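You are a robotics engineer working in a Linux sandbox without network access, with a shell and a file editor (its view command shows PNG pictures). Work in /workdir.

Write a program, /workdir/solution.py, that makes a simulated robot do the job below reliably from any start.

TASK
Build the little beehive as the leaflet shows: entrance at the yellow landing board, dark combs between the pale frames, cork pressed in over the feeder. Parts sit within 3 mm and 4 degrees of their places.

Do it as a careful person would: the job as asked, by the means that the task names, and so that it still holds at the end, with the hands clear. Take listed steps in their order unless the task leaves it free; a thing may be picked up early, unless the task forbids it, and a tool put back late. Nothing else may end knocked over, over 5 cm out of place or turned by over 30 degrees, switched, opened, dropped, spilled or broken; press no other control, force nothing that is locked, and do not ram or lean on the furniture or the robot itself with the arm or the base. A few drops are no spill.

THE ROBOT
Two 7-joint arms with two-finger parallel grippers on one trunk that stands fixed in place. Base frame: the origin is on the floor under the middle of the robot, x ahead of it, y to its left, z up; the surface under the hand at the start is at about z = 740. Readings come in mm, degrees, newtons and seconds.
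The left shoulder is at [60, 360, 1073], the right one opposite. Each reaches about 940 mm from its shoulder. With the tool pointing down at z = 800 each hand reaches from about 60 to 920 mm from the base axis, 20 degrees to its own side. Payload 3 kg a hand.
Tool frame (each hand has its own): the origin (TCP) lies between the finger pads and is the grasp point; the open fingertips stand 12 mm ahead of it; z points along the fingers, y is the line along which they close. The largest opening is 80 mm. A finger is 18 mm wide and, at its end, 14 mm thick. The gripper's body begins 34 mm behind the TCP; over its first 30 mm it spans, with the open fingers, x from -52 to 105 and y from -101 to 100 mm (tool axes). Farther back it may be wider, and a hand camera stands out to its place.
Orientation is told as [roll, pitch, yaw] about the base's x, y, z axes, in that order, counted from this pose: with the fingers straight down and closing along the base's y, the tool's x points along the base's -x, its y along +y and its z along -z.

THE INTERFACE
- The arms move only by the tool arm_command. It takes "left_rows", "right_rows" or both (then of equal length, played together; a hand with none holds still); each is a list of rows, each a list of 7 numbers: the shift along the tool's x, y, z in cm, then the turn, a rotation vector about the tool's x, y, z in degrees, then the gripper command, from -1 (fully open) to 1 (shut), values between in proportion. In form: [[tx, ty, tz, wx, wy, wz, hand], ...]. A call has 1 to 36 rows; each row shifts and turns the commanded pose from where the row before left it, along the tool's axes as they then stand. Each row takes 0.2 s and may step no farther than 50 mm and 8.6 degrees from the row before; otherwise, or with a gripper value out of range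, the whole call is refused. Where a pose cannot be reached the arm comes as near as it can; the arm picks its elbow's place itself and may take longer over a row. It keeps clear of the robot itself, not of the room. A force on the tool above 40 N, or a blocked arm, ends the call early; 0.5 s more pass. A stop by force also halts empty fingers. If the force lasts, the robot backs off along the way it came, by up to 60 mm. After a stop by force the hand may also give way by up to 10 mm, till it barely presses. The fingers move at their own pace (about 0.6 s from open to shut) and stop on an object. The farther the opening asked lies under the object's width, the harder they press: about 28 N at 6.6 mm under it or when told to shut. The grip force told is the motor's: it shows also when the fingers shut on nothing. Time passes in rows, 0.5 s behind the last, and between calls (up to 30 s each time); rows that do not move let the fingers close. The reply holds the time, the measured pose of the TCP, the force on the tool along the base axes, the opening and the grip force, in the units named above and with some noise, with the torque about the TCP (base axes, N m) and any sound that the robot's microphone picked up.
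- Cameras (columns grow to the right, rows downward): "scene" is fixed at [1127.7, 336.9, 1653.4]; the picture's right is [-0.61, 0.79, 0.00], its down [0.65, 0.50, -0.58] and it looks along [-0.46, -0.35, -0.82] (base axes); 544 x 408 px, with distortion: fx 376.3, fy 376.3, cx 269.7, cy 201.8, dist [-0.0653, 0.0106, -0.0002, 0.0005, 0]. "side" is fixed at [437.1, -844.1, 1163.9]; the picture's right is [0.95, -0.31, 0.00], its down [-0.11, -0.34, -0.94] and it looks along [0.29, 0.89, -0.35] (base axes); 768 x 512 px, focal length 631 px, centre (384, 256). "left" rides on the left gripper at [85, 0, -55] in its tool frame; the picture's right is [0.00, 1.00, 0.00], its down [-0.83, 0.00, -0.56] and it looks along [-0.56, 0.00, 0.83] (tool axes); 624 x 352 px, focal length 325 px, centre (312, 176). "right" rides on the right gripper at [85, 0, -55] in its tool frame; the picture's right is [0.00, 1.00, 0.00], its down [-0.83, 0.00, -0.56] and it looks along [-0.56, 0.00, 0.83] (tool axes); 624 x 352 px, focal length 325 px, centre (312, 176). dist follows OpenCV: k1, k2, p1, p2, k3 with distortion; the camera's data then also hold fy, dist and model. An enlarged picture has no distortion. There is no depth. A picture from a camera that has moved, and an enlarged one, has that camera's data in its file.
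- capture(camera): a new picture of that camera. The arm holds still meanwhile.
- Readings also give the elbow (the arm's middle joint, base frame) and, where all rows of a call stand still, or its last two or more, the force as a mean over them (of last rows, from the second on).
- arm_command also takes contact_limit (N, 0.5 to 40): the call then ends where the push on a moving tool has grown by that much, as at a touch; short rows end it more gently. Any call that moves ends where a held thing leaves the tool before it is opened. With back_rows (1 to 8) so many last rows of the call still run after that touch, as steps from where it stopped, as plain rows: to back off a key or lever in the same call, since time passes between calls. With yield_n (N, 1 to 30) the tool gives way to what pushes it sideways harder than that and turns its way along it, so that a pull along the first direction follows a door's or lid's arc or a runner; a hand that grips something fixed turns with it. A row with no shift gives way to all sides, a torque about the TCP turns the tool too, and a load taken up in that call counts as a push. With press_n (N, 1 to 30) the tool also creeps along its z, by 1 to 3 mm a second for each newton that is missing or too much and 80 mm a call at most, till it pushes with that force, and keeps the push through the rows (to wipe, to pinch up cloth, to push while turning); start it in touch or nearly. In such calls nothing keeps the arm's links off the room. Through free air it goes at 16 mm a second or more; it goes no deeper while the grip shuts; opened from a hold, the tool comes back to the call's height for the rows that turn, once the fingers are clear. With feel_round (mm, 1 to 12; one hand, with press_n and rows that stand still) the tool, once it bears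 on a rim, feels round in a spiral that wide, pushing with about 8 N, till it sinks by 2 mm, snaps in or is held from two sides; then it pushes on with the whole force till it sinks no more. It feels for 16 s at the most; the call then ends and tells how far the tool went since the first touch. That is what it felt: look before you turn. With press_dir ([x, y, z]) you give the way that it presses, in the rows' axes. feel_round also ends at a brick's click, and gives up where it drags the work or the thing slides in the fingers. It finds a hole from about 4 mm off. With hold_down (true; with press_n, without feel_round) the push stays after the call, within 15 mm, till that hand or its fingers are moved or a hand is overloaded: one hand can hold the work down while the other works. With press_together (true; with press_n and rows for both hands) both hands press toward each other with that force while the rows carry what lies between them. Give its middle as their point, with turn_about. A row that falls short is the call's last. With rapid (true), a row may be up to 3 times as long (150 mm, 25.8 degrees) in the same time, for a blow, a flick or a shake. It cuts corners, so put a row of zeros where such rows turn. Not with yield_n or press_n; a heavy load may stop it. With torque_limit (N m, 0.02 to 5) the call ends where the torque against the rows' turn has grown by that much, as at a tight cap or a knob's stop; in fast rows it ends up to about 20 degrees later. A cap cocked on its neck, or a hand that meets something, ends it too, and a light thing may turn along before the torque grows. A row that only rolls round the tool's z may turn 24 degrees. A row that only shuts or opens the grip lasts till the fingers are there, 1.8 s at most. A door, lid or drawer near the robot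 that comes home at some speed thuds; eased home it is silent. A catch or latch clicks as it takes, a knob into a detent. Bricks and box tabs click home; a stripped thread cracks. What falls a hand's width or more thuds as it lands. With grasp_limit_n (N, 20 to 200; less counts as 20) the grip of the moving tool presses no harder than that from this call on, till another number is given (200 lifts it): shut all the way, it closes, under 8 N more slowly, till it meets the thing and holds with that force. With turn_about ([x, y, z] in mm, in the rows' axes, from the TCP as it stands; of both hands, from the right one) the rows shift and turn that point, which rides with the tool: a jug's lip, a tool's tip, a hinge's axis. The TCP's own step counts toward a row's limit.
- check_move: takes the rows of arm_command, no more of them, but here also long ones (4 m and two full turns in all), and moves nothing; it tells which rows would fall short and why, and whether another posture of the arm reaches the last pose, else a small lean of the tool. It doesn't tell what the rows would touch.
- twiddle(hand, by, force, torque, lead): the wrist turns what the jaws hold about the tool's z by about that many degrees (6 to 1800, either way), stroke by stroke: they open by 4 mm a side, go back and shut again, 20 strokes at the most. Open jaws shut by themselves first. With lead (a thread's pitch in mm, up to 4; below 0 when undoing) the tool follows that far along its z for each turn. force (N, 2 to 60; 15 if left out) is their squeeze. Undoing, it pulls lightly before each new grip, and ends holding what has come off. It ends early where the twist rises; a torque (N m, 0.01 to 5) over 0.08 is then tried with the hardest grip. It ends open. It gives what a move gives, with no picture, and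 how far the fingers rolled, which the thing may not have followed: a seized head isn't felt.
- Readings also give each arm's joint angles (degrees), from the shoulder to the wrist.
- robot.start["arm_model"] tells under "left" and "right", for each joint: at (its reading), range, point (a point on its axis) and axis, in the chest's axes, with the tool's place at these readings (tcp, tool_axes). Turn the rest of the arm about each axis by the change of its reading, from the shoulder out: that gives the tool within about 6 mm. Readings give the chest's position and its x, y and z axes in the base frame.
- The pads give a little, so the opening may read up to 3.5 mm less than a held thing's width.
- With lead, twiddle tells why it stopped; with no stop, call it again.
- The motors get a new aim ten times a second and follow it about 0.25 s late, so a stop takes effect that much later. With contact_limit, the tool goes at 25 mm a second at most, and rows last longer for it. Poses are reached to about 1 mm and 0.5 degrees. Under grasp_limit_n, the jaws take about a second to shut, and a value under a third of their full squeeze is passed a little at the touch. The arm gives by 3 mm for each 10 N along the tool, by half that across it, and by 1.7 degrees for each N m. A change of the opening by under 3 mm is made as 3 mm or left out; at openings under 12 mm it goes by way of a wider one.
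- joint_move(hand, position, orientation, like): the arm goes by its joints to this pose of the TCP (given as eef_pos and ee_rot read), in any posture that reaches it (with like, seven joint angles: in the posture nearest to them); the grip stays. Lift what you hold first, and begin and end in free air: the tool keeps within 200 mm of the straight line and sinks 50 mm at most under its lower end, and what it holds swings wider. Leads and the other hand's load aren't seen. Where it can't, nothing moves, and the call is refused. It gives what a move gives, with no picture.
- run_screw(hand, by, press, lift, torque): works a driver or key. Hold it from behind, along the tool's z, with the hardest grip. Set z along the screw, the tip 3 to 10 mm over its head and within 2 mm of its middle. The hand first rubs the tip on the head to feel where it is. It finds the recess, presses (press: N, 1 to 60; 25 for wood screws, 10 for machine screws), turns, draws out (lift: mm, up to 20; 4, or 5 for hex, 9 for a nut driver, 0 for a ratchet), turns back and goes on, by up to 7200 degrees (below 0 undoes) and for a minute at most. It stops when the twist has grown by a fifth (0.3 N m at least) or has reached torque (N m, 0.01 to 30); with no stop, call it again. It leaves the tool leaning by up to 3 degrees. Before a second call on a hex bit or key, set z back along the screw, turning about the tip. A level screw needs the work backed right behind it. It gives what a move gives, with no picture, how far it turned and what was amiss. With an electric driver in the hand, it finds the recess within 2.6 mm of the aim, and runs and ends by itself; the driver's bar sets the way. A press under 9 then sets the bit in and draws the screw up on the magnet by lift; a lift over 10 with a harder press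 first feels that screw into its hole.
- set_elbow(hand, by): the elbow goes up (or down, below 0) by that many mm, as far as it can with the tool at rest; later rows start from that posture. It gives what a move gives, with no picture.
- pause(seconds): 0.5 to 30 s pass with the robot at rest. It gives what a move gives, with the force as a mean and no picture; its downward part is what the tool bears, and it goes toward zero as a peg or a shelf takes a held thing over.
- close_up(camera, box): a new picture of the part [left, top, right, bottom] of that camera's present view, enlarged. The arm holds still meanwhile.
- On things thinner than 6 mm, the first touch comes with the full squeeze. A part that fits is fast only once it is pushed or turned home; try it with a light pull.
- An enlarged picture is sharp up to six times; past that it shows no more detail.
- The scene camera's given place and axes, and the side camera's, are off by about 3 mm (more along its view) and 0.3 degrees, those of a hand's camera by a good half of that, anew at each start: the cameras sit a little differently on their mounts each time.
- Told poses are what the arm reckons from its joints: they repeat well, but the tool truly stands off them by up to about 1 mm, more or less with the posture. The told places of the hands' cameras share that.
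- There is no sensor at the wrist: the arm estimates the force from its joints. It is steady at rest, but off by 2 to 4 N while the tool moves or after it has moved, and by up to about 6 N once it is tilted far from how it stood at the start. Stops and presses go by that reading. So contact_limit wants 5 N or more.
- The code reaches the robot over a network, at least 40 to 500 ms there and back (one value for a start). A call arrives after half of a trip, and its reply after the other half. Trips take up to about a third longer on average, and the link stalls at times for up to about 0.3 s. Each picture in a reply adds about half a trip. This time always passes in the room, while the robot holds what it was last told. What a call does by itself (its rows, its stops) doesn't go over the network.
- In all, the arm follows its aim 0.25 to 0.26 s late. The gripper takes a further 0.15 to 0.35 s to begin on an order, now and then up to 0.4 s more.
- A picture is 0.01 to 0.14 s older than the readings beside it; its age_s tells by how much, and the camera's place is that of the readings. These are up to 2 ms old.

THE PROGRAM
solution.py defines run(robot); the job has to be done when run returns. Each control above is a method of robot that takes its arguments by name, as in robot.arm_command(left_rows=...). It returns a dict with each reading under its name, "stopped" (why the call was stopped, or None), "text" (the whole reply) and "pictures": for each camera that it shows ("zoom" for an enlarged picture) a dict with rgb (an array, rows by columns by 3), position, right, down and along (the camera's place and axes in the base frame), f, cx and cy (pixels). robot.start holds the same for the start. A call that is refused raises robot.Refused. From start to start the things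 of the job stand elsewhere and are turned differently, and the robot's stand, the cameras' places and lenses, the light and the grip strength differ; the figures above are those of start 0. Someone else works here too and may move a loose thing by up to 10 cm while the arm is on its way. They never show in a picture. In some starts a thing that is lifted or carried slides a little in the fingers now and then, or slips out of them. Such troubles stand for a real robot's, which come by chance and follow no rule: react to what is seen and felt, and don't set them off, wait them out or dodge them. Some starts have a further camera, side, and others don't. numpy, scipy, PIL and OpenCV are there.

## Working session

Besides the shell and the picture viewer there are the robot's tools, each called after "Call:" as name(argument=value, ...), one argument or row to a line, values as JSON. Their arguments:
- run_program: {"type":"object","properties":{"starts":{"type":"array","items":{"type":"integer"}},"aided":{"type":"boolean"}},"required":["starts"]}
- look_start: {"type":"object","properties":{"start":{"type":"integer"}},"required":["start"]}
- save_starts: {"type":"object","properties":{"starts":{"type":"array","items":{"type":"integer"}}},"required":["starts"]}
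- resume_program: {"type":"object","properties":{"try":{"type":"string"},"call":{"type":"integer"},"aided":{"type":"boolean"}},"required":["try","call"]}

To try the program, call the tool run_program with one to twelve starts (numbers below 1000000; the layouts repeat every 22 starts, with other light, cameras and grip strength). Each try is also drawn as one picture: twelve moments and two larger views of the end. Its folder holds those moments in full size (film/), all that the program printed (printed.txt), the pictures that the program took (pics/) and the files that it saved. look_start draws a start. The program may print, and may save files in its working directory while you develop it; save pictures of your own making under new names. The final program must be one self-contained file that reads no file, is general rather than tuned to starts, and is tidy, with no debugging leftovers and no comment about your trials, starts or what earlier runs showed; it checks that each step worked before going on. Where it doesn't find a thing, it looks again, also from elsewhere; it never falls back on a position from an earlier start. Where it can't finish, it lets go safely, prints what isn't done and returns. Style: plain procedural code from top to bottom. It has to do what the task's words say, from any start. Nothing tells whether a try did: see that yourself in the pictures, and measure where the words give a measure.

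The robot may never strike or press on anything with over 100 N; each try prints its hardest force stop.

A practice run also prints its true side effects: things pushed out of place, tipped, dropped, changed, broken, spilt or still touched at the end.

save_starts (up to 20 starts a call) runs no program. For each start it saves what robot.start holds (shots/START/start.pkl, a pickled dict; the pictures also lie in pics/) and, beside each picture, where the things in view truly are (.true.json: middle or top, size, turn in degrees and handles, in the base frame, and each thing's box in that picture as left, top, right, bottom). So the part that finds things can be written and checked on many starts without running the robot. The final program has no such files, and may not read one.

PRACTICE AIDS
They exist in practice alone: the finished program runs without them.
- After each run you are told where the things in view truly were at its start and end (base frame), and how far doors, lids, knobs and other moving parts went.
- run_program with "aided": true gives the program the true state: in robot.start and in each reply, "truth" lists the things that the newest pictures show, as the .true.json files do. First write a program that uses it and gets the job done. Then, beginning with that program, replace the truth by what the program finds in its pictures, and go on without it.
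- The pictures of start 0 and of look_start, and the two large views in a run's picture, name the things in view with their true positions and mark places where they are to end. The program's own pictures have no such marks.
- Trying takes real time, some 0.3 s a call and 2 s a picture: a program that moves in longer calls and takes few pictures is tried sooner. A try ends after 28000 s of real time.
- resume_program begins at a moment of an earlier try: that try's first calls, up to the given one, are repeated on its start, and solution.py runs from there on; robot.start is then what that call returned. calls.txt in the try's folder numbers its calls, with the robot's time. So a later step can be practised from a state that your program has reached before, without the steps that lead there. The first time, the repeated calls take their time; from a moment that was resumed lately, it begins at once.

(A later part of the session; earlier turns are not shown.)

```bash
cd /workdir && cat src/3_vision.py
```

```text
# ---------------------------------------------------------------- seeing

places = {}   # part -> its pose, as last seen
built = {}    # part in the hive -> its pose in the floor's axes
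astray = set()    # parts that have fallen or jammed, and may lie anyhow
mistaken = []     # parts, each with a pose in which it was seen but not felt
hands = {}    # side -> what is known of that hand

ON_TABLE = np.array([20, 20, 0.15, 0.03, 0.03, 10])    # how far a fit may move a part, in the part's axes
IN_STAND = np.array([20, 20, 0.3, 0.5, 0.1, 10])
LOOSE = np.array([20, 20, 20, 10, 10, 10])
HIVE = np.array([10, 10, 0.5, 0.08, 0.08, 5])
MOUNT_DOUBT = np.array([2, 2, 4, 0.25, 0.25, 0.25])    # how far off a camera may be, in its own axes
EYE_DOUBT = np.array([0.5, 0.5, 0.8, 0.08, 0.08, 0.08])    # the same, once it has been calibrated


def view_of(picture, side):
    """A hand camera's picture, made ready for matching."""
    told = np.eye(4)
    axes = np.c_[picture["right"], picture["down"], picture["along"]]
    told[:3, :3], told[:3, 3] = Rotation.from_matrix(axes).as_matrix(), picture["position"]
    image = np.log(cv2.GaussianBlur(picture["rgb"].astype(np.float32), (0, 0), 0.7) + 20)
    dx, dy = (cv2.Sobel(image, -1, *order, scale=1 / 8) for order in ((1, 0), (0, 1)))
    slopes = np.array([norm(dx * np.cos(a) + dy * np.sin(a), axis=2) for a in np.arange(8) * np.pi / 8])
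    lines = np.clip((slopes - np.roll(slopes, 4, 0) - 0.008) / 0.04, 0, 1).astype(np.float32)
    blockers = [(hand["tool"], hand_solids(hand["opening"]) + CAMERA_SOLIDS * (other != side))
                for other, hand in hands.items()]
    view = {"side": side, "told": told, "offset": hands[side]["mount"], "blockers": blockers,
            "f": picture["f"], "centre": np.array([picture["cx"], picture["cy"]]) - 0.5,
            "image": image, "lines": np.array([cv2.GaussianBlur(line, (0, 0), 1.3) for line in lines])}
    return {**view, "tints": tint(image), "gain": camera_gain(view)}


def tint(logs):
    """From the logarithms of red, green and blue: two hues and the brightness."""
    return logs[..., [0, 2, 1]] - logs[..., 1:2] * np.float32([1, 1, 0])


def camera_gain(view):
    """By how much the camera raises red, green and blue, judged by the bare table when it was last well in sight."""
    points = grid(np.arange(TABLE_X[0] + 45, 1000, 15), np.arange(TABLE_Y[0] + 45, TABLE_Y[1] - 45, 15), [TABLE])
    points = points[in_sight(view, None, np.eye(4), points)]
    rows, columns, _ = nearest_pixels(view, pixels(view, apply(inv(camera(view)), points)))
    gains = (np.exp(view["image"][rows, columns]) - 20) / WOOD
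    gains = gains[gains.max(1) < 1.22 * gains.min(1)]
    if len(gains) > 150:
        hands[view["side"]]["gain"] = np.median(gains, axis=0)
    return hands[view["side"]]["gain"]


def camera(view):
    return view["told"] @ twist(view["offset"])


def pixels(view, points):
    """Where points given in the camera's axes show."""
    return view["centre"] + view["f"] * points[..., :2] / np.maximum(points[..., 2:], 1)


def nearest_pixels(view, at):
    """Rows and columns at these picture positions, and whether they lie in the picture."""
    rows, columns = view["image"].shape[:2]
    inside = (at[..., 0] > 3) & (at[..., 0] < columns - 4) & (at[..., 1] > 3) & (at[..., 1] < rows - 4)
    at = np.where(inside[..., None], at + 0.5, 0).astype(int)
    return at[..., 1], at[..., 0], inside


def in_sight(view, name, T, points):
    """Which of a part's points the camera sees, with the part at T."""
    eye = camera(view)
    seen = nearest_pixels(view, pixels(view, apply(inv(eye) @ T, points)))[2]
    parts = [(place, shape_of(other)["solids"]) for other, place in {**places, name: T}.items() if other]
    for place, solids in parts + view["blockers"]:
        back = inv(place)
        seen[seen] = ~hidden(apply(back @ T, points[seen]), (back @ eye)[:3, 3], solids)
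    return seen


def likeness(view, seen, colours, shading=0.22):
    """How well tints of a picture agree with the colours, as this camera shows them."""
    wanted = tint(np.log(np.minimum(255, colours * view["gain"]) + 20))
    spread = np.hypot((0.05, 0.05, shading), tint(np.log(colours + 20)) * (0.1, 0.13, 0))
    return 1 / (1 + ((((seen - wanted) / spread) ** 2).sum(-1) / 4) ** 2)


def colour_match(view, points, colours):
    rows, columns, inside = nearest_pixels(view, pixels(view, points))
    return np.where(inside, likeness(view, view["tints"][rows, columns], colours), 0.3)


def edge_match(view, poses, points, ways):
    """For each pose, how well edges run through the points in the given ways."""
    poses = inv(camera(view)) @ poses
    at = pixels(view, apply(poses, points))
    along = pixels(view, apply(poses, points + ways)) - at
    across = np.round(np.arctan2(along[..., 0], -along[..., 1]) * 8 / np.pi).astype(int) % 8
    rows, columns, inside = nearest_pixels(view, at)
    return np.where(inside, view["lines"][across, rows, columns], 0.2).mean(-1)


def best_match(name, views, T, poses):
    """Of the poses near T, the one whose edges agree best with the pictures."""
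    model, scores = shape_of(name), np.zeros(len(poses))
    for view in views:
        seen = np.flatnonzero(in_sight(view, name, T, model["points"]))
        some = seen[::max(1, len(seen) // 100)]
        if len(some):
            scores += len(seen) * edge_match(view, poses, model["points"][some], model["ways"][some])
    return poses[scores.argmax()]


def find_edges(view, name, T, reach):
    """For a part's edge points in sight: the nearest edge in the picture, within about reach pixels (more if near)."""
    model = shape_of(name)
    seen = in_sight(view, name, T, model["points"])
    points, to_camera = model["points"][seen], inv(camera(view)) @ T
    if len(points) == 0:
        return points, np.zeros((0, 2)), np.zeros((0, 2)), np.zeros(0)
    at = pixels(view, apply(to_camera, points))
    along = pixels(view, apply(to_camera, points + model["ways"][seen])) - at
    along /= norm(along, axis=1, keepdims=True) + 1e-9
    across = along[:, ::-1] * (1, -1)
    reach = reach * np.clip(view["f"] / apply(to_camera, points)[:, 2:] / 2, 1, 2.5)
    steps = np.arange(-int(reach.max()) - 3, int(reach.max()) + 4)
    profile = 0
    for k in range(-2, 3):
        line = ((at + k * along)[:, None] + steps[:, None] * across[:, None]).astype(np.float32)
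        profile += cv2.remap(view["image"], line, None, cv2.INTER_LINEAR, borderMode=cv2.BORDER_REPLICATE) / 5
    slope = norm(profile[:, 2:] - profile[:, :-2], axis=2)
    before, here, after = slope[:, :-2], slope[:, 1:-1], slope[:, 2:]
    merit = ((here >= before) & (here > after)) * np.minimum(here, 0.3) * np.exp(-(steps[2:-2] / reach) ** 2)
    best = np.arange(len(points)), merit.argmax(1)
    offset = steps[2:-2][best[1]] + (0.5 * (before - after) / np.minimum(before - 2 * here + after, -1e-6))[best]
    found = merit[best] > 0
    weight = np.clip((here[best] - 0.03) / 0.1, 0, 1) * found
    return points, at + (offset * found)[:, None] * across, across, weight


def edge_misses(view, T, edges):
    """By how many pixels a part at T misses the edges found for it, and the pixels to a millimetre there.

    Also gives how these misses change with a twist of the part and with one of the camera.
    """
    points, at, across, _ = edges
    to_camera = inv(camera(view)) @ T
    seen = apply(to_camera, points)
    scale = view["f"] / seen[:, 2]
    pull = scale[:, None] * np.c_[across, -(across * seen[:, :2]).sum(1) / seen[:, 2]]
    own = pull @ to_camera[:3, :3]
    return (((pixels(view, seen) - at) * across).sum(1), scale,
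            np.c_[own, np.radians(np.cross(points, own))], -np.c_[pull, np.radians(np.cross(seen, pull))])


def edge_share(name, T, views):
    """The share of a part's edge points in sight that lie on edges of the pictures."""
    hits = []
    for view in views:
        edges = find_edges(view, name, T, 2)
        miss, scale, _, _ = edge_misses(view, T, edges)
        hits += list((edges[3] > 0.1) & (abs(miss) < np.hypot(0.85, 0.45 * scale)))
    return float(np.mean(hits)) if len(hits) >= 12 else 0.0


def fit_together(views, parts, reaches, eye_doubts=None):
    """Lays the edges of parts on those of the pictures, and gives the parts' poses.

    A part is given by its name, its likeliest pose, the doubt about that and the pose to begin from.
    The cameras named in eye_doubts are fitted along with the parts.
    """
    sides = list(eye_doubts or {})
    offsets = {view["side"]: view["offset"] for view in views}
    state = np.array([untwist(inv(likely) @ start) for _, likely, _, start in parts]
                     + [offsets[side] - hands[side]["mount"] for side in sides])
    stiffness = 1 / np.ravel([doubt for _, _, doubt, _ in parts] + [eye_doubts[side] for side in sides]) ** 2
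    for reach in reaches:
        blocks = []
        for view in views:
            for k, (name, likely, _, _) in enumerate(parts):
                T = likely @ twist(state[k])
                edges = find_edges(view, name, T, reach)
                miss, scale, by_part, by_eye = edge_misses(view, T, edges)
                slopes = np.zeros((len(miss), *state.shape))
                slopes[:, k] = by_part
                if view["side"] in sides:
                    slopes[:, len(parts) + sides.index(view["side"])] = by_eye
                blocks.append((miss, edges[3] / (1.5 + scale ** 2 / 2), np.hypot(reach / 3, 0.25 * scale) * np.clip(scale / 2, 1, reach / 1.5),
                               slopes.reshape(len(miss), state.size)))
        miss, weight, spread, slopes = (np.concatenate(column) for column in zip(*blocks))
        step = np.zeros(state.size)
        for _ in range(6):
            trust = weight / (1 + ((miss + slopes @ step) / spread) ** 2) ** 2
            step = np.linalg.solve(slopes.T @ (trust[:, None] * slopes) + np.diag(stiffness),
                                   -slopes.T @ (trust * miss) - stiffness * state.ravel())
        state += step.reshape(state.shape)
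        for view in views:
            if view["side"] in sides:
                view["offset"] = hands[view["side"]]["mount"] + state[len(parts) + sides.index(view["side"])]
    return [likely @ twist(moved) for (_, likely, _, _), moved in zip(parts, state)]


def fit(name, likely, views, doubt, reaches=(7, 5, 3.5, 2.5, 2, 1.5, 1.5), start=None):
    """The pose of one part, and the share of its edges that are matched."""
    T, = fit_together(views, [(name, likely, doubt, likely if start is None else start)], reaches)
    return T, edge_share(name, T, views)


def track(name, likely, views, doubt, others, start=None):
    """Fits a part that may have gone to one of the other poses."""
    here = fit(name, likely, views, doubt, (4, 3, 2.5, 2, 1.5), start)
    there = fit(name, likely, views, doubt, (4, 3, 2.5, 2, 1.5), best_match(name, views, here[0], others))
    return there if there[1] > here[1] + 0.04 else here


def colour_share(name, T, views):
    """How well the part's spots in sight have their colours."""
    model, matches = shape_of(name), [0.5]
    for view in views:
        seen = in_sight(view, name, T, model["spots"])
        matches += list(colour_match(view, apply(inv(camera(view)) @ T, model["spots"][seen]), model["colours"][seen]))
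    return np.mean(matches[1:] or matches)


def either_way(name, T, views, doubt):
    """Fits a part near T, also turned right round. Gives the better pose and the match's merit."""
    options = []
    for guess in (T, T @ pose(yaw=180)):
        U, share = fit(name, guess, views, doubt, (4, 3, 2.5, 2, 1.5))
        options.append((U, share * colour_share(name, U, views) ** 0.6))
    return options[int(options[1][1] > options[0][1] + 0.03)]


def taken(name, T):
    """Whether another part is known to be where this one would be."""
    middle = apply(T, shape_of(name)["bounds"].mean(0))
    return any((planes[:, :3] @ apply(inv(place), middle) - planes[:, 3]).max() < 4
               for other, place in places.items() if other != name for planes in shape_of(other)["solids"])


def guesses_for(name, view, near):
    """The likeliest poses of a waiting part, anywhere in a picture and turned anyhow."""
    model, rest = shape_of(name), shift(z=TABLE + WAITING[kind(name)])
    overhead = apply(inv(rest), (0, 0, 5000))
    on_top = ~np.any([hidden(model["spots"], eye, model["solids"])
                      for eye in apply(inv(rest), grid(both(600), both(600), [5000]))], axis=0)
    marks, colours = apply(rest, model["spots"][on_top]), model["colours"][on_top]
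    outline = np.flatnonzero(~hidden(model["points"], overhead, model["solids"]))
    outline = outline[apply(rest, model["points"][outline])[:, 2] > marks[:, 2].min() - 3]
    outline = outline[::max(1, len(outline) // 120)]
    to_camera = inv(camera(view))

    anchors = grid(np.arange(TABLE_X[0], 1000, 2.5), np.arange(*TABLE_Y, 2.5), [marks[0, 2]])
    if near is not None:
        anchors = anchors[norm(anchors[:, :2] - near[:2, 3], axis=1) < 280]
    anchors = anchors[colour_match(view, apply(to_camera, anchors), colours[0]) > 0.4]
    anchors = anchors[::max(1, round(len(anchors) / 5000))]
    if len(anchors) == 0:
        return []
    span = norm(marks[:, :2] - marks[0, :2], axis=1).max()
    poses, scores = [], []
    for yaw in np.arange(0, 360, 360 / round(span * 1.3)):
        turn = pose(yaw=yaw)
        origins = anchors - apply(turn, marks[0])
        score = colour_match(view, apply(to_camera, origins[:, None] + apply(turn, marks)), colours).mean(1)
        best = np.argsort(-score)[:600]
        poses.append(twist(np.c_[origins[best], np.zeros((len(best), 3))]) @ turn @ rest)
        scores.append(score[best])
    poses, scores = np.concatenate(poses), np.concatenate(scores)
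    best = np.argsort(-scores)[:12000]
    poses = poses[best]
    scores = scores[best] * edge_match(view, poses, model["points"][outline], model["ways"][outline])

    guesses = []
    while len(guesses) < 3 and scores.max() > 0.1:
        guess = poses[scores.argmax()]
        like = norm(poses[:, :3, 3] - guess[:3, 3], axis=1) < 8
        if span > 30:
            like &= abs((poses[:, :3, 0] * guess[:3, 0]).sum(1)) > 0.95
        scores[like] = 0
        if not taken(name, guess):
            guesses.append(guess)
    return guesses


def search(name, views, doubt, near=None):
    """Looks all over some pictures for a waiting part. Gives its pose and the match's merit."""
    options = [either_way(name, fit(name, guess, views, doubt, (7, 5, 3.5))[0], views, doubt)
               for view in views for guess in guesses_for(name, view, near)]
    return max((option for option in options if not taken(name, option[0])), key=lambda option: option[1], default=(None, 0))


def blocks(ignore):
    """The corners of each convex piece of the known parts."""
    return [apply(place, corners) for name, place in places.items() if name not in ignore
            for corners in shape_of(name)["corners"]]


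def map_cells(points):
    return np.clip((points[..., :2] - (300, -800)) / 2 + 0.5, 0, (549, 799)).astype(np.int32)


def relief(ignore, margin):
    """A map of how high the table and the known parts stand, each widened by the margin."""
    chart = np.zeros((800, 550), np.float32)
    for block in sorted([grid(TABLE_X, TABLE_Y, [TABLE])] + blocks(ignore), key=lambda block: block[:, 2].max()):
        cv2.fillConvexPoly(chart, cv2.convexHull(map_cells(block)), float(block[:, 2].max()))
    return cv2.dilate(chart, cv2.getStructuringElement(cv2.MORPH_ELLIPSE, (margin + 1, margin + 1)))


def height_over(chart, points):
    cells = map_cells(points)
    return points[..., 2] - chart[cells[..., 1], cells[..., 0]]


def backdrop(view, name):
    """Draws the table and the other known parts. Gives each pixel's depth, and the colour that is to be expected there."""
    rows, columns = view["image"].shape[:2]
    rays = np.c_[(grid(np.arange(0.5, rows, 2), np.arange(0.5, columns, 2))[:, ::-1] - view["centre"]) / view["f"],
                 np.ones(rows * columns // 4)]
    depths, colours = np.full(len(rays), 3000.0), np.zeros((len(rays), 3))
    for other, place in {**places, "table": np.eye(4)}.items():
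        model, eye = shape_of(other), inv(place) @ camera(view)
        ways = rays @ eye[:3, :3].T
        near = np.flatnonzero(first_hits(eye[:3, 3], ways, [box(*model["bounds"].T)["planes"]])[0] < depths * (other != name))
        lengths, which, _ = first_hits(eye[:3, 3], ways[near], model["solids"])
        nearer = lengths < depths[near]
        depths[near[nearer]], colours[near[nearer]] = lengths[nearer], model["paints"][which[nearer]]
    for place, solids in view["blockers"]:
        eye = inv(place) @ camera(view)
        depths = np.minimum(depths, first_hits(eye[:3, 3], rays @ eye[:3, :3].T, solids)[0])
    return (values.reshape(rows // 2, columns // 2, -1).repeat(2, 0).repeat(2, 1) for values in (depths, colours))


def evidence_in(view, name):
    """How much each pixel speaks for each of a part's solids rather than for the known scene, and the scene's depth."""
    def shows(colour):
        return np.max([likeness(view, view["tints"], colour * light, 0.13) for light in LIGHTS], axis=0)

    depths, expected = backdrop(view, name)
    explained = np.where(expected.any(2), 0.25, 0.6)
    for colour in np.unique(expected[::2, ::2].reshape(-1, 3), axis=0):
        region = cv2.dilate((expected == colour).all(2).astype(np.uint8), np.ones((5, 5), np.uint8))
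        explained = np.maximum(explained, region * shows(colour))
    colours, which = np.unique(shape_of(name)["paints"], axis=0, return_inverse=True)
    return np.array([shows(colour) - explained for colour in colours], np.float32)[which.ravel()], depths[..., 0]


def skin_match(skin, views, evidence, poses):
    """For each pose, how much the pictures speak for the part's being there, and how much of it they show."""
    points, normals, which = skin
    matched, shown = 0, 1e-6
    for view, (chart, depths) in zip(views, evidence):
        to_camera = inv(camera(view)) @ poses
        seen = apply(to_camera, points)
        rows, columns, inside = nearest_pixels(view, pixels(view, seen))
        eyes = -np.einsum("nij,ni->nj", to_camera[:, :3, :3], to_camera[:, :3, 3])
        areas = np.maximum(0, eyes @ normals.T - (points * normals).sum(1)) / norm(eyes, axis=1, keepdims=True)
        areas *= inside & (seen[..., 2] < depths[rows, columns] + 4)
        matched += (areas * chart[which, rows, columns]).mean(1)
        shown += areas.mean(1)
    return matched / len(views), shown / len(views)


def climb(rate, poses, centre, sizes, dice):
    """Improves each pose by random steps of the given sizes. Gives the poses, the best first."""
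    for size in sizes:
        steps = dice.normal(size=(len(poses), 14, 6)) * size * dice.choice([0.3, 1], (len(poses), 14, 6))
        steps[:, 0] = 0
        tried = poses[:, None] @ shift(*centre) @ twist(steps) @ shift(*-centre)
        rates = rate(tried.reshape(-1, 4, 4)).reshape(len(poses), -1)
        poses = tried[np.arange(len(poses)), rates.argmax(1)]
    return poses[np.argsort(-rates.max(1))]


def distinct(poses, centre, count, distance, angle):
    """The first few of the poses that differ from each other."""
    kept = []
    for T in poses:
        if len(kept) < count and not any(norm(apply(T, centre) - apply(K, centre)) < distance and apart(T, K)[1] <= angle
                                         for K in kept):
            kept.append(T)
    return kept


def overlap(name, T):
    """The share of a part's edge points that lie well within the table, or within parts that have no room for it."""
    points = apply(T, shape_of(name)["points"])
    return np.mean((gap(points, [name, *STANDS, *["cover"] * (name == "cork")]) < -2) | (points[:, 2] < TABLE - 2.5))


def stood(name, T, up):
    """The pose next to T in which the part stands on the table with its axis up pointing upward."""
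    model = shape_of(name)
    centre = apply(T, model["bounds"].mean(0))
    tip = Rotation.align_vectors([(0, 0, 1)], [T[:3, :3] @ up])[0].as_rotvec(degrees=True)
    T = shift(*centre) @ turns(tip) @ shift(*-centre) @ T
    return shift(z=TABLE - apply(T, np.concatenate(model["corners"]))[:, 2].min()) @ T


def odds_of(name, T):
    """How credible a pose is before the pictures are asked: less if it is upside down, or if the fingers have felt otherwise."""
    felt = sum(np.all(np.less(apart(T, wrong), (30, 25))) for other, wrong in mistaken if other == name)
    return 0.6 ** (felt + (T[2, 2] < -0.7 and name != "cork"))


def search_loose(name, views, target, guesses):
    """Looks in several pictures of a place for a part that may lie anyhow. Gives its pose and the match's merit."""
    dice, model = np.random.default_rng(0), shape_of(name)
    centre, size = model["bounds"].mean(0), np.ptp(model["bounds"], axis=0)
    skin, evidence = skin_of(model, dice), [evidence_in(view, name) for view in views]
    ground, supports = relief([name, *STANDS], 0), relief([name], 10)

    def rate(poses, count):
        sunk = np.mean(height_over(ground, apply(poses, skin[0][:40])) < -12, axis=1)
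        remote = np.maximum(0, norm(apply(poses, centre[None])[:, 0, :2] - target, axis=1) / 180 - 1)
        return skin_match([trait[:count] for trait in skin], views, evidence, poses)[0] - 0.05 * (sunk + remote)

    def judge(guess, reaches):
        T, share = fit(name, guess, views, LOOSE, reaches)
        matched, shown = np.ravel(skin_match(skin, views, evidence, T[None]))
        share *= matched > 0.005 and height_over(supports, apply(T, skin[0])).min() < 15
        score = share ** 2 * max(0, matched) * (1 - overlap(name, T)) ** 4 * odds_of(name, T)
        trace("option", T, share, matched, shown, overlap(name, T), 100 * score)
        return score, T, share

    options = [judge(guess, (8, 6, 4, 3, 2, 1.5)) for guess in guesses]
    score, T, share = max(options, key=lambda option: option[0])
    if (share > 0.8 and score > 0.012 and overlap(name, T) == 0 and odds_of(name, T) == 1
            and min(apart(T, guess)[0] for guess in guesses) < 5):
        return T, share

    seeds = grid(np.arange(TABLE_X[0] - 20, 1100, 7), np.arange(*TABLE_Y, 7), np.arange(TABLE + 6, TABLE + 200, 8))
    seeds, chance = seeds[height_over(ground, seeds) > 0], 0
    for view, (chart, depths) in zip(views, evidence):
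        seen = apply(inv(camera(view)), seeds)
        rows, columns, inside = nearest_pixels(view, pixels(view, seen))
        chance += cv2.blur(chart.max(0), (7, 7))[rows, columns] * inside * (seen[:, 2] < depths[rows, columns])
    chance = np.exp(5 * chance - norm(seeds[:, :2] - target, axis=1) / 60)
    seeds = seeds[dice.choice(len(seeds), 600, p=chance / chance.sum())]
    poses = shifts(seeds) @ turns(Rotation.random(len(seeds), dice).as_rotvec(degrees=True)) @ shift(*-centre)
    stride = np.r_[np.full(3, size.max() / 100), 1, 1, 1]
    poses = climb(lambda poses: rate(poses, 50), poses, centre, np.outer([40, 40, 30, 30, 20, 20, 15, 15], stride), dice)
    poses = climb(lambda poses: rate(poses, 120), poses[:150], centre, np.outer([20, 15, 15, 10, 10, 7, 7, 5], stride), dice)

    quarter_turns = turns(Rotation.create_group("O").as_rotvec(degrees=True))
    alike = [shift(*centre) @ turn @ shift(*-centre) for turn in quarter_turns if abs(abs(turn[:3, :3]) @ size - size).max() < 35]
    poses = np.array([T @ turn for T in distinct(poses, centre, 6, 0.3 * size.max(), 30) for turn in alike] * 2 + guesses)
    poses = climb(lambda poses: rate(poses, 240), poses, centre, np.outer([8, 8, 5, 5, 4, 3, 3, 2, 2, 1], stride), dice)

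    options += [judge(guess, (8, 6, 4, 3, 2, 1.5)) for guess in distinct(poses, centre, 14, 8, 12)]
    if name == "cork":      # which rests on an end, on its rim, or on rim and shaft
        spot, nearby = apply(max(options, key=lambda option: option[0])[1], centre), shifts(grid(*[np.arange(-9, 9.1, 1.5)] * 3))
        for tilt, yaw in [(0, 0), (180, 0), *grid([62, 90], np.arange(0, 360, 20))]:
            T = pose(spot, pitch=tilt, yaw=yaw) @ shift(*-centre)
            options.append(judge(best_match(name, views, T, nearby @ T), (3, 2, 1.5)))
    for _ in range(2):
        best = distinct([T for _, T, _ in sorted(options, key=lambda option: -option[0])], centre, 3, 5, 8)
        again = [best[0] @ turn for turn in alike]
        again += [stood(name, T, max([*np.eye(3), *-np.eye(3)], key=lambda axis: axis @ T[2, :3])) for T in again]
        again += [T @ shift(*centre) @ twist(dice.normal(size=6) * 2.5) @ shift(*-centre) for T in best * 3]
        again = np.array(again)
        options += [judge(guess, (5, 3.5, 2.5, 2, 1.5)) for guess in distinct(again[np.argsort(-rate(again, 240))], centre, 18, 1, 2)]
    _, T, share = max(options, key=lambda option: option[0])
    return T, share
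```

```bash
cd /workdir && cat src/4_motion.py
```

```text
# ---------------------------------------------------------------- moving

class Setback(Exception):
    """A step did not work out, and may be begun anew."""


class GiveUp(Exception):
    """The job cannot be finished."""


DOWN = np.diag([-1.0, 1.0, -1.0, 1.0])      # the tool with its fingers straight down
CAMERA = pose((85, 0, -55), pitch=-34) @ pose(yaw=90)       # a hand's camera, in the tool's axes
PICTURE, FOCAL = np.array([624, 352]), 325
SIGN = {"left": 1, "right": -1}
OTHER = {"left": "right", "right": "left"}
CLEAR_Z = TABLE + 240                       # at this height the tool, and what it carries, passes over everything
LONGEST = 716.0                             # the arm from shoulder to wrist, stretched as far as is sound
EASY = np.array([0, 0, 0, 100, 0, 73, -45])         # the middle of each joint's useful range
SPAN = np.array([164, 99, 164, 68, 164, 106, 164])  # and how far that goes to either side


def shoulder(side):
    return np.array([60.0, 360.0 * SIGN[side], 1073.0])


def stretch(side, T):
    """How far the wrist is from the shoulder with the tool at T."""
    fingers = T[..., :3, 2]
    way = T[..., :3, 3] - 207 * fingers - shoulder(side)
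    along = (way * fingers).sum(-1)
    return np.hypot(along, norm(way - along[..., None] * fingers, axis=-1) - 88)


def drawn_in(side, T, limit=LONGEST - 4):
    """T, drawn toward the shoulder as far as is needed to reach it."""
    way = (shoulder(side) - T[:3, 3]) * (1, 1, 0)
    for back in range(0, 400, 2):
        nearer = shift(*way / norm(way) * back) @ T
        if stretch(side, nearer) <= limit:
            break
    return nearer


def direction(way):
    return np.degrees(np.arctan2(way[..., 1], way[..., 0]))


def bearing(side, T):
    return direction(T[..., :3, 3] - shoulder(side))


def wrist_turn(side, T):
    """How far the last joint stands from the middle of its range, about, with the tool at T."""
    return wrap(heading(T @ DOWN) - bearing(side, T) + 45 * SIGN[side])


def lean(T):
    return angle_of(-T[..., 2, 2])


def sideways(T):
    return lean(T) > 56


def arm_of(start, side):
    """The arm's joint axes and tool in the base frame, at the given readings."""
    model, chest, tool = start["arm_model"][side], np.eye(4), np.eye(4)
    chest[:3, :3], chest[:3, 3] = np.transpose(start["chest axes"]), start["chest position"]
    tool[:3, :3], tool[:3, 3] = Rotation.from_matrix(np.transpose(model["tool_axes"])).as_matrix(), model["tcp"]
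    axes = model["axis"] @ chest[:3, :3].T
    return {"readings": np.array(model["at"]), "points": apply(chest, model["point"]),
            "axes": axes / norm(axes, axis=1, keepdims=True), "tool": chest @ tool}


def arm_at(side, joints):
    """For rows of joint angles: the tool's pose, a point of each joint and its axis."""
    arm, T, points, axes = hands[side]["arm"], np.tile(np.eye(4), (len(joints), 1, 1)), [], []
    for point, axis, angles in zip(arm["points"], arm["axes"], (joints - arm["readings"]).T):
        points.append(T[:, :3, :3] @ point + T[:, :3, 3])
        axes.append(T[:, :3, :3] @ axis)
        T = T @ shift(*point) @ turns(angles[:, None] * axis) @ shift(*-point)
    return T @ arm["tool"], np.stack(points, 1), np.stack(axes, 1)


def solve(side, poses, joints):
    """Joint angles for tool poses, found from the given ones, and how awkward they are: endlessly if out of range."""
    for ease in 3 * 0.8 ** np.arange(30):
        T, points, axes = arm_at(side, joints)
        spin = Rotation.from_matrix(poses[:, :3, :3] @ np.swapaxes(T[:, :3, :3], 1, 2)).as_rotvec(degrees=True)
        miss = np.c_[(poses - T)[:, :3, 3], 5 * spin]
        slopes = np.concatenate([np.radians(np.cross(axes, T[:, None, :3, 3] - points)), 5 * axes], 2)
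        pull = ease * (np.array([1, 2, 4, 1, 1, 1, 0.5]) / 100 + 0.3 * ((joints - EASY) / SPAN) ** 12)
        step = np.linalg.solve(slopes @ np.swapaxes(slopes, 1, 2) + (pull + 0.1 * ease)[:, None] * np.eye(7),
                               slopes @ miss[..., None] - (pull * (joints - EASY))[..., None])[..., 0]
        joints = wrap(joints + step / np.maximum(1, abs(step).max(1, keepdims=True) / 30), EASY)
    strain = abs(joints - EASY) / SPAN
    ground = relief([hand["holds"] for hand in hands.values()], 50)
    sound = (norm(miss, axis=1) < 1.5) & (strain.max(1) < 0.96) & (height_over(ground, points[:, 4]) > 70)
    return joints, np.where(sound, 120 * (strain ** 8).sum(1) + strain[:, [2, 4]] @ (30, 15), np.inf)


def postures(side, poses):
    """The easiest joint angles for each tool pose, and how awkward they are."""
    seeds = np.array([(0, 10, 0, 110, twisted, 70, -45) for twisted in (0, -120, 120)], float)
    joints, costs = solve(side, poses.repeat(3, 0), np.tile(seeds, (len(poses), 1)))
    best = 3 * np.arange(len(poses)) + costs.reshape(-1, 3).argmin(1)
    return joints[best], costs[best]


def effort(side, poses):
    """How awkward tool poses are for the arm: more so near those that have failed."""
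    cost = postures(side, poses)[1] + 0.4 * lean(poses) if len(poses) else np.zeros(0)
    for failed in hands[side]["failed"]:
        angle = angle_of(((poses[:, :3, :3] * failed[:3, :3]).sum((1, 2)) - 1) / 2)
        cost += 150 * np.exp(-(norm(poses[:, :3, 3] - failed[:3, 3], axis=1) / 50) ** 2 - (angle / 35) ** 2)
    return cost


def note(reply):
    """Takes over the readings of a reply."""
    for side, hand in hands.items():
        if side + "_eef_pos" in reply:
            hand["tool"] = pose(reply[side + "_eef_pos"], *reply[side + "_ee_rot"]) @ DOWN
            hand["opening"] = reply[side + "_gripper_width"]
            hand["force"] = np.array(reply[side + "_contact_force"])
            hand["joints"] = np.array(reply[side + "_joint angles"])
            hand["heard"], hand["stopped"] = reply.get("heard", ""), reply.get("stopped")
            if hand["holds"]:
                places[hand["holds"]] = hand["tool"] @ hand["held"]
    return reply


def check_holds():
    for hand in hands.values():
        if hand["holds"] and hand["opening"] < 4:
            name, hand["holds"] = hand["holds"], None
            astray.add(name)
            raise Setback(f"the {name} slipped out of the fingers")


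def rows_along(side, path):
    """The argument that takes a hand through the poses, one a row."""
    steps = [untwist(inv(A) @ B) for A, B in zip([hands[side]["aim"], *path], path)]
    return {side + "_rows": [[*map(float, step[:3] / 10), *map(float, step[3:]), hands[side]["grip"]] for step in steps]}


def follow(robot, side, path, **options):
    """Runs the tool through the poses. Tells whether it went through without a stop."""
    hand = hands[side]
    for first in range(0, len(path), 36):
        piece = path[first:first + 36]
        reply = note(robot.arm_command(**rows_along(side, piece), **options))
        hand["aim"] = piece[-1]
        distance, angle = apart(hand["aim"], hand["tool"])
        trace("follow", side, reply, len(piece))
        short = reply["stopped"] or angle > 2.5 or (distance > 6 and norm(hand["force"]) < 8)
        if short:
            hand["aim"] = hand["tool"]
        check_holds()
        if short:
            return False
    return True


def line(A, B, step=40.0, turn=7.5):
    """Poses from A to B, at most step and turn apart, with a gentle start and end."""
    distance, angle = apart(A, B)
    count = max(distance / step, angle / turn, 1e-6)
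    shares = np.ones(int(np.ceil(count)))
    if count > 1.5 and step > 12:
        shares = np.r_[0.3, 0.7, shares[1:], 0.7, 0.3]
    spin = untwist(inv(A) @ B)[3:]
    return [shift(*(B - A)[:3, 3] * s) @ A @ twist(np.r_[0, 0, 0, spin * s]) for s in np.cumsum(shares) / shares.sum()]


def move(robot, side, *stops, step=40.0, rest=1, **options):
    """Moves in straight lines through the stops and rests at the last. Tells whether it got there."""
    path = [hands[side]["aim"]]
    for T in stops:
        path += line(path[-1], T, step)
    return follow(robot, side, path[1:] + path[-1:] * rest, **options)


def raised(T, height):
    return shift(z=max(0.0, height - T[2, 3])) @ T


def swing(side, A, B):
    """Poses from A to B that turn the hand the way round that the wrist allows."""
    turn = wrist_turn(side, B) + bearing(side, B) - wrist_turn(side, A) - bearing(side, A)
    unturned = B.copy()
    unturned[:3, :3] = pose(yaw=-turn)[:3, :3] @ B[:3, :3]
    distance, tilt = apart(A, unturned)
    count = int(np.ceil(max(distance / 42, (abs(turn) + tilt) / 8, 1e-6)))
    shares = np.r_[0.3, 0.7, np.ones(count - 1), 0.7, 0.3] if count > 1 else np.ones(1)
    spin, path = untwist(inv(A) @ unturned)[3:], []
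    for s in np.cumsum(shares) / shares.sum():
        T = pose(yaw=turn * s) @ A @ twist(np.r_[0, 0, 0, spin * s])
        T[:3, 3] = A[:3, 3] + (B - A)[:3, 3] * s
        path.append(T)
    return path


def high_over(side, T):
    """A pose in free air over T, where the arm may change its posture."""
    if sideways(T):
        return drawn_in(side, raised(shift(max(0, 620 - T[0, 3])) @ T, CLEAR_Z + 70), LONGEST - 15)
    return drawn_in(side, raised(T, CLEAR_Z + 110), LONGEST - 15)


def rise(robot, side, height=CLEAR_Z, **options):
    start = hands[side]["aim"]
    if sideways(start):
        return move(robot, side, raised(start, TABLE + 150), high_over(side, start), **options)
    return move(robot, side, drawn_in(side, raised(start, height), LONGEST), **options)


def change_posture(robot, side, goal):
    """Takes a hand high over the goal, with the arm in the posture that suits the goal best."""
    hand, T = hands[side], high_over(side, goal)
    joints = solve(side, T[None], postures(side, goal[None])[0])[0][0]
    rise(robot, side, CLEAR_Z + 110, rest=0)
    turn = Rotation.from_matrix((T @ DOWN)[:3, :3]).as_euler("xyz", degrees=True)
    try:
        reply = note(robot.joint_move(hand=side, position=T[:3, 3].tolist(), orientation=turn.tolist(), like=joints.tolist()))
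        there = not reply["stopped"]
        hand["aim"] = T if there else hand["tool"]
        trace("follow", side, reply, 0)
        check_holds()
    except robot.Refused:
        trace("refused")
        way = arm_at(side, np.linspace(hand["joints"], joints, 3 + int(abs(joints - hand["joints"]).sum() / 8)))[0]
        there = move(robot, side, *(raised(between, CLEAR_Z + 60) for between in way[1:-1]), T)
    trace("joints", hand["joints"], joints)
    if not there:
        raise Setback(f"the {side} arm did not get into its posture")


def straighten(robot, side):
    """Brings an arm that is twisted, or whose tool leans far, into its usual posture."""
    hand = hands[side]
    if lean(hand["aim"]) > 42 or abs(hand["joints"][4]) > 90:
        y = np.clip(hand["aim"][1, 3] * SIGN[side], 200, 500) * SIGN[side]
        change_posture(robot, side, pose((620, y, CLEAR_Z), yaw=-45 * SIGN[side]) @ DOWN)


def travel(robot, side, goal, height=CLEAR_Z):
    """Goes up, over and down to a goal at which the tool leans little."""
    hand = hands[side]
    straighten(robot, side)
    drifted = abs(hand["joints"][2]) > (45 if hand["joints"][1] > -20 else 30)
    for anew in (drifted and not hand["holds"] and apart(hand["aim"], goal)[0] > 150, True):
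        if anew:
            change_posture(robot, side, goal)
        start = hand["aim"]
        if norm((goal - start)[:2, 3]) < 12 and apart(start, goal)[1] < 5:
            path = line(start, goal)
        else:
            up, over = drawn_in(side, raised(start, height), LONGEST), drawn_in(side, raised(goal, height), LONGEST)
            path = line(start, up) + swing(side, up, over) + line(over, goal)
        there = follow(robot, side, path + [goal])
        if hand["stopped"] or (there and abs(hand["joints"][[0, 2]]).max() < 110):
            break
    if not there:
        raise Setback(f"the {side} arm did not get where it was sent")
    hand["aim"] = hand["aim"] @ twist(0.3 * untwist(inv(hand["aim"]) @ hand["tool"]))


def reach(robot, side, goal, *onward):
    """Goes to a goal at which the tool may lean anyhow, if the arm can also go on from there through the poses given."""
    change_posture(robot, side, goal)
    over = raised(goal, TABLE + 150) if sideways(goal) else drawn_in(side, raised(goal, CLEAR_Z + 30), LONGEST)
    text = robot.check_move(**rows_along(side, [over, goal, *onward]))["text"]
    trace("reach", text)
    if "fall short" in text:
        raise Setback(f"the {side} arm would fall short")
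    if not (move(robot, side, over, rest=0) and move(robot, side, goal, step=20)):
        raise Setback(f"the {side} arm did not get where it was sent")


def stand_back(robot, side):
    rest = pose((470, 520 * SIGN[side], 1130)) @ DOWN
    if apart(rest, hands[side]["aim"])[0] > 30:
        travel(robot, side, rest)


def set_opening(robot, side, width):
    hands[side]["grip"] = float(1 - width / 40)
    return follow(robot, side, [hands[side]["aim"]])


def look(robot, side):
    reply = note(robot.capture(camera=side))
    check_holds()
    return view_of(reply["pictures"][side], side)


def look_closely(robot, side, points):
    """An enlarged picture that holds the points."""
    seen = apply(inv(hands[side]["tool"] @ CAMERA), points)
    at = PICTURE / 2 + FOCAL * seen[:, :2] / np.maximum(seen[:, 2:], 1)
    half = PICTURE / 2 * np.clip(((np.ptp(at, axis=0) + 20) / PICTURE).max(), 0.25, 1)
    centre = np.clip((at.min(0) + at.max(0)) / 2, half, PICTURE - half)
    frame = [int(round(edge)) for edge in (*centre - half, *centre + half)]
    return view_of(note(robot.close_up(camera=side, box=frame))["pictures"]["zoom"], side)


def viewpoint(side, target, distance, yaw, slant=25.0):
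    """The tool pose from which the camera has the target in full view, slant degrees from straight down."""
    T = pose(target, pitch=25 - slant, yaw=yaw) @ DOWN
    return drawn_in(side, T @ shift(-85 + 0.42 * distance, 0, 55 - 0.91 * distance), LONGEST - 15)


def gap(points, ignore=()):
    """For each point, how far it is at least from the table's parts."""
    least = np.full(points.shape[:-1], 1000.0)
    for name, place in places.items():
        if name not in ignore:
            local = apply(inv(place), points.reshape(-1, 3))
            for planes in shape_of(name)["solids"]:
                least = np.minimum(least, (local @ planes[:, :3].T - planes[:, 3]).max(1).reshape(least.shape))
    return least


def hand_points(opening):
    """Points on the fingers, the gripper's body, the camera and the wrist, in the tool's axes."""
    half = opening / 2
    return np.r_[grid([-9, 0, 9], [-half - 14, -half, half, half + 14], [12, 1, -10]), grid(both(11), both(half + 24), [-22]),
                 grid(np.linspace(-36, 36, 6), np.linspace(-104, 104, 15), [-31]),
                 grid(both(36), np.linspace(-104, 104, 9), [-64, -100]),
                 grid(np.linspace(-54, 108, 12), [-26, 0, 26], [-42, -90]), grid([-54, 108], [-19, -13, -6, 6, 13, 19], [-42]),
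                 grid(np.linspace(-70, 70, 5), np.linspace(-70, 70, 5), [-140, -190])]
```

```bash
cd /workdir && cat src/5_find.py src/6_take.py
```

```text
# ---------------------------------------------------------------- finding the parts

LONG_WALLS = ["long wall 1", "long wall 2"]
WALLS = LONG_WALLS + ["entrance wall", "vent wall"]
FRAMES = ["feeder", "comb 1", "comb 2", "pale frame 1", "pale frame 2"]
PARTS = [*WALLS, *FRAMES, "cover", "cork", "roof"]
SURE = 0.5      # share of matched edges at which a part counts as seen
waited = {}     # part -> where it stood when it was last taken


def doubt_of(name):
    return IN_STAND if WAITING[kind(name)] else ON_TABLE


def middle(name):
    return apply(places[name], shape_of(name)["bounds"].mean(0))


def level(name):
    """Sets a waiting part's noted pose upright, at its waiting height."""
    places[name] = pose((*places[name][:2, 3], TABLE + WAITING[kind(name)]), yaw=heading(places[name]))


def find(name, views, near=None, least=SURE):
    """Searches pictures for a waiting part and notes its place."""
    T, merit = search(name, views, doubt_of(name), near)
    trace("find", name, T, merit)
    if merit > least:
        places[name] = T
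    return merit > least


def survey(robot, side, names):
    """Looks over the hand's side of the table, from one place after another, till it has found the parts."""
    missing = list(names)
    for x, y, yaw in ((690, 190, 0), (720, 50, -20), (700, 350, -80), (700, 100, -100), (700, 480, 0), (820, 250, -40), (640, 200, 60)):
        views = []
        for aside in both(60):
            travel(robot, side, viewpoint(side, (x, (y + aside) * SIGN[side], TABLE + 70), 470, yaw * SIGN[side], 21))
            views.append(look(robot, side))
        missing = [name for name in missing if not find(name, views)]
        if not missing:
            return
    raise GiveUp("not found: " + ", ".join(missing))


def note_stand(stand, names):
    """The stand lies under the row of parts that it holds."""
    centre = np.mean([places[name][:2, 3] for name in names], axis=0)
    places[stand] = pose((*centre, TABLE), yaw=heading(places[names[0]]))


def confirm(name, view):
    """Fits a waiting part near its noted place. Tells whether it is there."""
    level(name)
    nudges = grid(np.arange(-24, 24.1, 1.5), np.arange(-8, 8.1), [0], [0], [0], np.arange(-4, 4.1))
    T, _ = track(name, places[name], [view], doubt_of(name), places[name] @ twist(nudges))
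    T, merit = either_way(name, T, [view], doubt_of(name))
    trace("confirm", name, T, merit, places[name])
    if merit > SURE:
        places[name] = T
    return merit > SURE


def look_for(robot, side, name):
    """Looks from several sides for a waiting part that has left its noted place."""
    for yaw in (0, -90, 50):
        travel(robot, side, viewpoint(side, (*middle(name)[:2], TABLE + 60), 420, yaw * SIGN[side], 15))
        if find(name, [look(robot, side)], places[name], 0.65):
            return
    astray.add(name)
    raise Setback(f"the {name} does not stand near its place")


def see_again(robot, side, name):
    """Checks that a waiting part is where it was; if not, finds it anew. Tells whether it was there."""
    view, was = look(robot, side), places[name]
    if confirm(name, view):
        return apart(was, places[name])[0] < 8
    if not find(name, [view], was):
        look_for(robot, side, name)
    return False


def calibrate(robot, side, name, yaws):
    """Finds how the camera sits on the hand, from views of one part from several sides."""
    for _ in range(3):
        views = []
        for k, yaw in enumerate(yaws):
            travel(robot, side, viewpoint(side, middle(name), (300, 350)[k % 2], yaw * SIGN[side], (22, 36)[k % 2]))
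            views.append(look(robot, side))
        if not confirm(name, views[-1]) and not find(name, views, places[name]):
            survey(robot, side, [name])
            continue
        level(name)
        T, = fit_together(views, [(name, places[name], ON_TABLE, places[name])], (10, 8, 6, 4, 3, 2, 2, 1.5),
                          {side: MOUNT_DOUBT})
        shares = [edge_share(name, T, [view]) for view in views]
        trace("calibrate", side, name, T, views[0]["offset"], shares)
        if min(shares) > SURE:
            places[name] = T
            hands[side].update(mount=views[0]["offset"], calibrated=True)
            return
    raise GiveUp(f"there is no steady view of the {name}")


def move_hive(T):
    places["floor"] = T
    for name, seat in built.items():
        places[name] = T @ seat


def in_hive(name):
    return inv(places["floor"]) @ places[name]


def see_hive(view):
    """Measures where the hive stands. Tells whether it is near its noted place."""
    level("floor")
    nudges = grid(np.arange(-15, 16, 1.0), np.arange(-15, 16, 1.0), [0], [0], [0], np.arange(-6, 7, 1))
    T, share = track("floor", places["floor"], [view], HIVE, places["floor"] @ twist(nudges))
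    trace("hive", view["side"], T, share)
    move_hive(T if share > SURE else places["floor"])
    return share > SURE


def find_hive(view):
    """Searches widely for a hive that has been moved. Tells whether it was found."""
    was = places["floor"]
    turned = [best_match("floor", [view], was, was @ twist(grid(*[np.arange(-120, 121, 3)] * 2, [0], [0], [0], [yaw])))
              for yaw in range(-30, 31, 2)]
    move_hive(best_match("floor", [view], was, np.array(turned)))
    found = see_hive(view)
    if not found:
        move_hive(was)
    return found


def off_seat(name, seat):
    """How far the part's farthest corner is from its place. Height counts most, as only a seated part goes right down."""
    corners = grid(*shape_of(name)["bounds"].T) * ((0, 0, 1) if name == "cork" else 1)
    if name in WALLS + FRAMES:
        corners = corners[corners[:, 2] == corners[:, 2].max()]
    return norm((apply(in_hive(name), corners) - apply(seat, corners)) * (0.6, 0.6, 1), axis=1).max()


def nearer_hand(side, point):
    """The hand that suits a point of the table: the given one, unless the point lies on the other's side."""
    return OTHER[side] if point[1] * SIGN[side] < -60 and hands[OTHER[side]]["calibrated"] else side


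def check_neighbours(name, views, target):
    """Looks whether the waiting parts near a fallen one are where they were. Tells whether one has gone astray."""
    was = len(astray)
    for other in [other for other in PARTS if other != name and other not in [*built, *astray]]:
        if norm(middle(other)[:2] - target) < 150:
            T, share = fit(other, places[other], views, doubt_of(other), (5, 4, 3, 2, 1.5))
            if share < 0.55:
                waited[other] = places[other]
                T, share = search_loose(other, views, middle(other)[:2], [T])
                astray.add(other)
            trace("neighbour", other, T, share, other in astray)
            places[other] = T if share > SURE else shift(z=-TABLE) @ places[other]
    return len(astray) > was


def locate(robot, side, name, seats=()):
    """Finds a part wherever and however it lies, first near its noted place. Gives the hand that suits it; the other stands back.

    What may be the part is looked at again, enlarged and from other sides.
    """
    guesses = [places[name], waited.get(name, places[name]), *(places["floor"] @ seat for seat in seats[:2])]
    bounds = shape_of(name)["bounds"]
    last = np.clip(middle(name)[:2], (600, -600), (900, 600))
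    further = sorted(grid([650, 880], [-500, -170, 170, 500]), key=lambda target: norm(target - last))
    looks, best = [(target, None) for target in [last, *further]], (0.4, None)
    while looks:
        target, corners = looks.pop(0)
        side = nearer_hand(side, target)
        stand_back(robot, OTHER[side])
        hands[side]["grip"], views = -1.0, []
        for yaw, slant in ((-130, 28), (-50, 14), (35, 36)) if corners is None else ((50, 20), (-30, 40), (-110, 36)):
            travel(robot, side, viewpoint(side, (*target, TABLE + 40), 400, yaw * SIGN[side], slant))
            views.append(look(robot, side) if corners is None else look_closely(robot, side, corners))
        if corners is None and norm(target - places["floor"][:2, 3]) < 200:
            see_hive(views[1]) or find_hive(views[1])
        T, merit = search_loose(name, views, target, guesses)
        places[name] = T
        if corners is None and check_neighbours(name, views, target):
            T, merit = search_loose(name, views, target, [T, *guesses])
        trace("locate", name, T, merit, views)
        found, better = apply(T, bounds.mean(0))[:2], merit > best[0] + 0.02
        if merit > best[0]:
            best, guesses = (merit, T), [T, *guesses]
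        if merit > (0.78 if corners is None else 0.62) and norm(found - target) < 120:
            break
        if better:
            looks.insert(0, (found, apply(T, grid(*(bounds + [[-25], [25]]).T))))
    if best[0] < (0.72 if name == "cork" else 0.58):
        raise GiveUp(f"the {name} is not to be found")
    places[name] = best[1]
    side = nearer_hand(side, middle(name))
    stand_back(robot, OTHER[side])
    return side


# ---------------------------------------------------------------- taking a part

# Where the tool holds each kind of part (y, z in the part's axes), and how wide the part is there.
HOLDS = {"long wall": (3.5, -20, 16), "entrance wall": (0, -18, 9), "vent wall": (0, -18, 9), "feeder": (0, 3, 23),
         "comb": (0, 3, 16), "pale frame": (0, 3, 16), "cover": (0, 25.5, 26), "cork": (0, 26, 30), "roof": (0, 78, 16)}
ROUND = ("cover", "cork")
PLAY = 16       # how much wider than the part the fingers open to go round it


def grasps(name):
    """The ways to hold a part: tool poses in its axes."""
    y, z, _ = HOLDS[kind(name)]
    ways = grid([0, -18, 18] if name == "cork" else [0], np.arange(0, 360, {"cork": 15, "cover": 90}.get(name, 180)))
    return np.array([pose((0, y, z), pitch=pitch, yaw=yaw) @ DOWN for pitch, yaw in ways])


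def choose_grasp(side, name, goals):
    """The grasp that leaves the hand room and suits the wrist best, both here and at one of the goals."""
    options = []
    for grasp in grasps(name):
        T = places[name] @ grasp
        room = gap(apply(T, hand_points(HOLDS[kind(name)][2] + PLAY)), [name]).min()
        for goal in goals:
            ends = abs(wrist_turn(side, T)), abs(wrist_turn(side, goal @ grasp))
            options.append((max(ends) + 0.2 * min(ends) + 3 * lean(T) + 30 * max(0, 6 - room), room, grasp))
    _, room, grasp = min(options, key=lambda option: option[0])
    trace("grasp", name, room, grasp)
    if room < -1:
        astray.add(name)
        raise Setback(f"there is no room for the hand at the {name}")
    return grasp


def close_on(robot, side, name, grasp, width):
    """Shuts the fingers, which are round the part, and eases it up. A part that lies askew comes straight as it rises."""
    hand, T, opening = hands[side], hands[side]["aim"], hands[side]["opening"]
    face = places[name][:3, :3] @ grasp[:3, 1]
    up = (0, 0, 1) - face[2] * face * (abs(face[2]) < 0.6 and name in WALLS + FRAMES)     # as out of a slot
    if not set_opening(robot, side, 0) or not width - 4 < hand["opening"] < opening - 3:
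        mistaken.append((name, places[name]))
        set_opening(robot, side, opening + 2)
        move(robot, side, T @ shift(z=-40), step=10)
        raise Setback(f"the fingers missed the {name}")
    hand.update({"holds": name, "held": inv(grasp), "taken": inv(grasp), "taken at": T})
    rose = move(robot, side, shift(*28 * up) @ T, step=8, rest=0)
    if rose and hand["opening"] > width + 3:
        rose = move(robot, side, shift(*28 * up + (0, 0, 50)) @ T, step=8, rest=2)
    if not rose or hand["opening"] > width + 4:
        mistaken.append((name, T @ inv(grasp)))
        move(robot, side, T, step=6, contact_limit=6)
        let_go(robot, side)
        astray.add(name)
        raise Setback(f"the {name} did not come up straight")


def take(robot, side, name, goals):
    """Picks a waiting part up, so that it can go to one of the goals."""
    width = HOLDS[kind(name)][2]
    hands[side]["grip"] = 1 - (width + PLAY) / 40
    for _ in range(4):
        grasp = choose_grasp(side, name, goals)
        T = places[name] @ grasp
        travel(robot, side, drawn_in(side, raised(T @ shift(z=T[2, 3] - CLEAR_Z), CLEAR_Z)))
        if not see_again(robot, side, name):
            continue
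        above = drawn_in(side, places[name] @ grasp @ shift(z=-50), LONGEST + 2)
        if not (move(robot, side, above) and confirm(name, look(robot, side))):
            continue
        level(name)
        T, waited[name] = places[name] @ grasp, places[name]
        if move(robot, side, T @ shift(z=-35), T, step=8, contact_limit=12):
            close_on(robot, side, name, grasp, width)
            return travel(robot, side, drawn_in(side, raised(T, CLEAR_Z)))
        move(robot, side, above)
    astray.add(name)
    raise Setback(f"there is no way to the {name}")


def let_go(robot, side, wider=12):
    hand = hands[side]
    hand["holds"] = None
    set_opening(robot, side, hand["opening"] + wider)
    move(robot, side, hand["aim"] @ shift(z=-30), step=10, rest=0)


def carry(side, T):
    """The tool pose that brings the held part to T."""
    return T @ inv(hands[side]["held"])


def set_aside(robot, side, name, seats=()):
    """Stands a part on a free spot of the table, well in from its near edge."""
    reach = shape_of(name)["bounds"][1]
    inside = grid(np.linspace(-reach[0], reach[0], 15), np.linspace(-reach[1], reach[1], 11), [8])
    options = []
    for x, y, yaw in grid(np.arange(580, 790, 20), np.arange(200, 680, 20) * SIGN[side], [0, 90, 180, 270]):
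        T = pose((x, y, TABLE), yaw=yaw)
        points = apply(T, inside)
        room = min(gap(points, [name]).min(), (points[:, 0] - TABLE_X[0]).min() + 20,
                   (TABLE_Y[1] - abs(points[:, 1])).min() + 40)
        options.append((min(room, 50) - 0.05 * abs(x - 760) - 0.05 * abs(wrap(yaw - heading(places[name]))), T))
    goal = max(options, key=lambda option: option[0])[1]
    if not hands[side]["holds"]:
        take(robot, side, name, [goal])
    travel(robot, side, carry(side, shift(z=25) @ goal))
    move(robot, side, carry(side, shift(z=-1) @ goal), step=3, contact_limit=6)
    let_go(robot, side)
    level(name)
```

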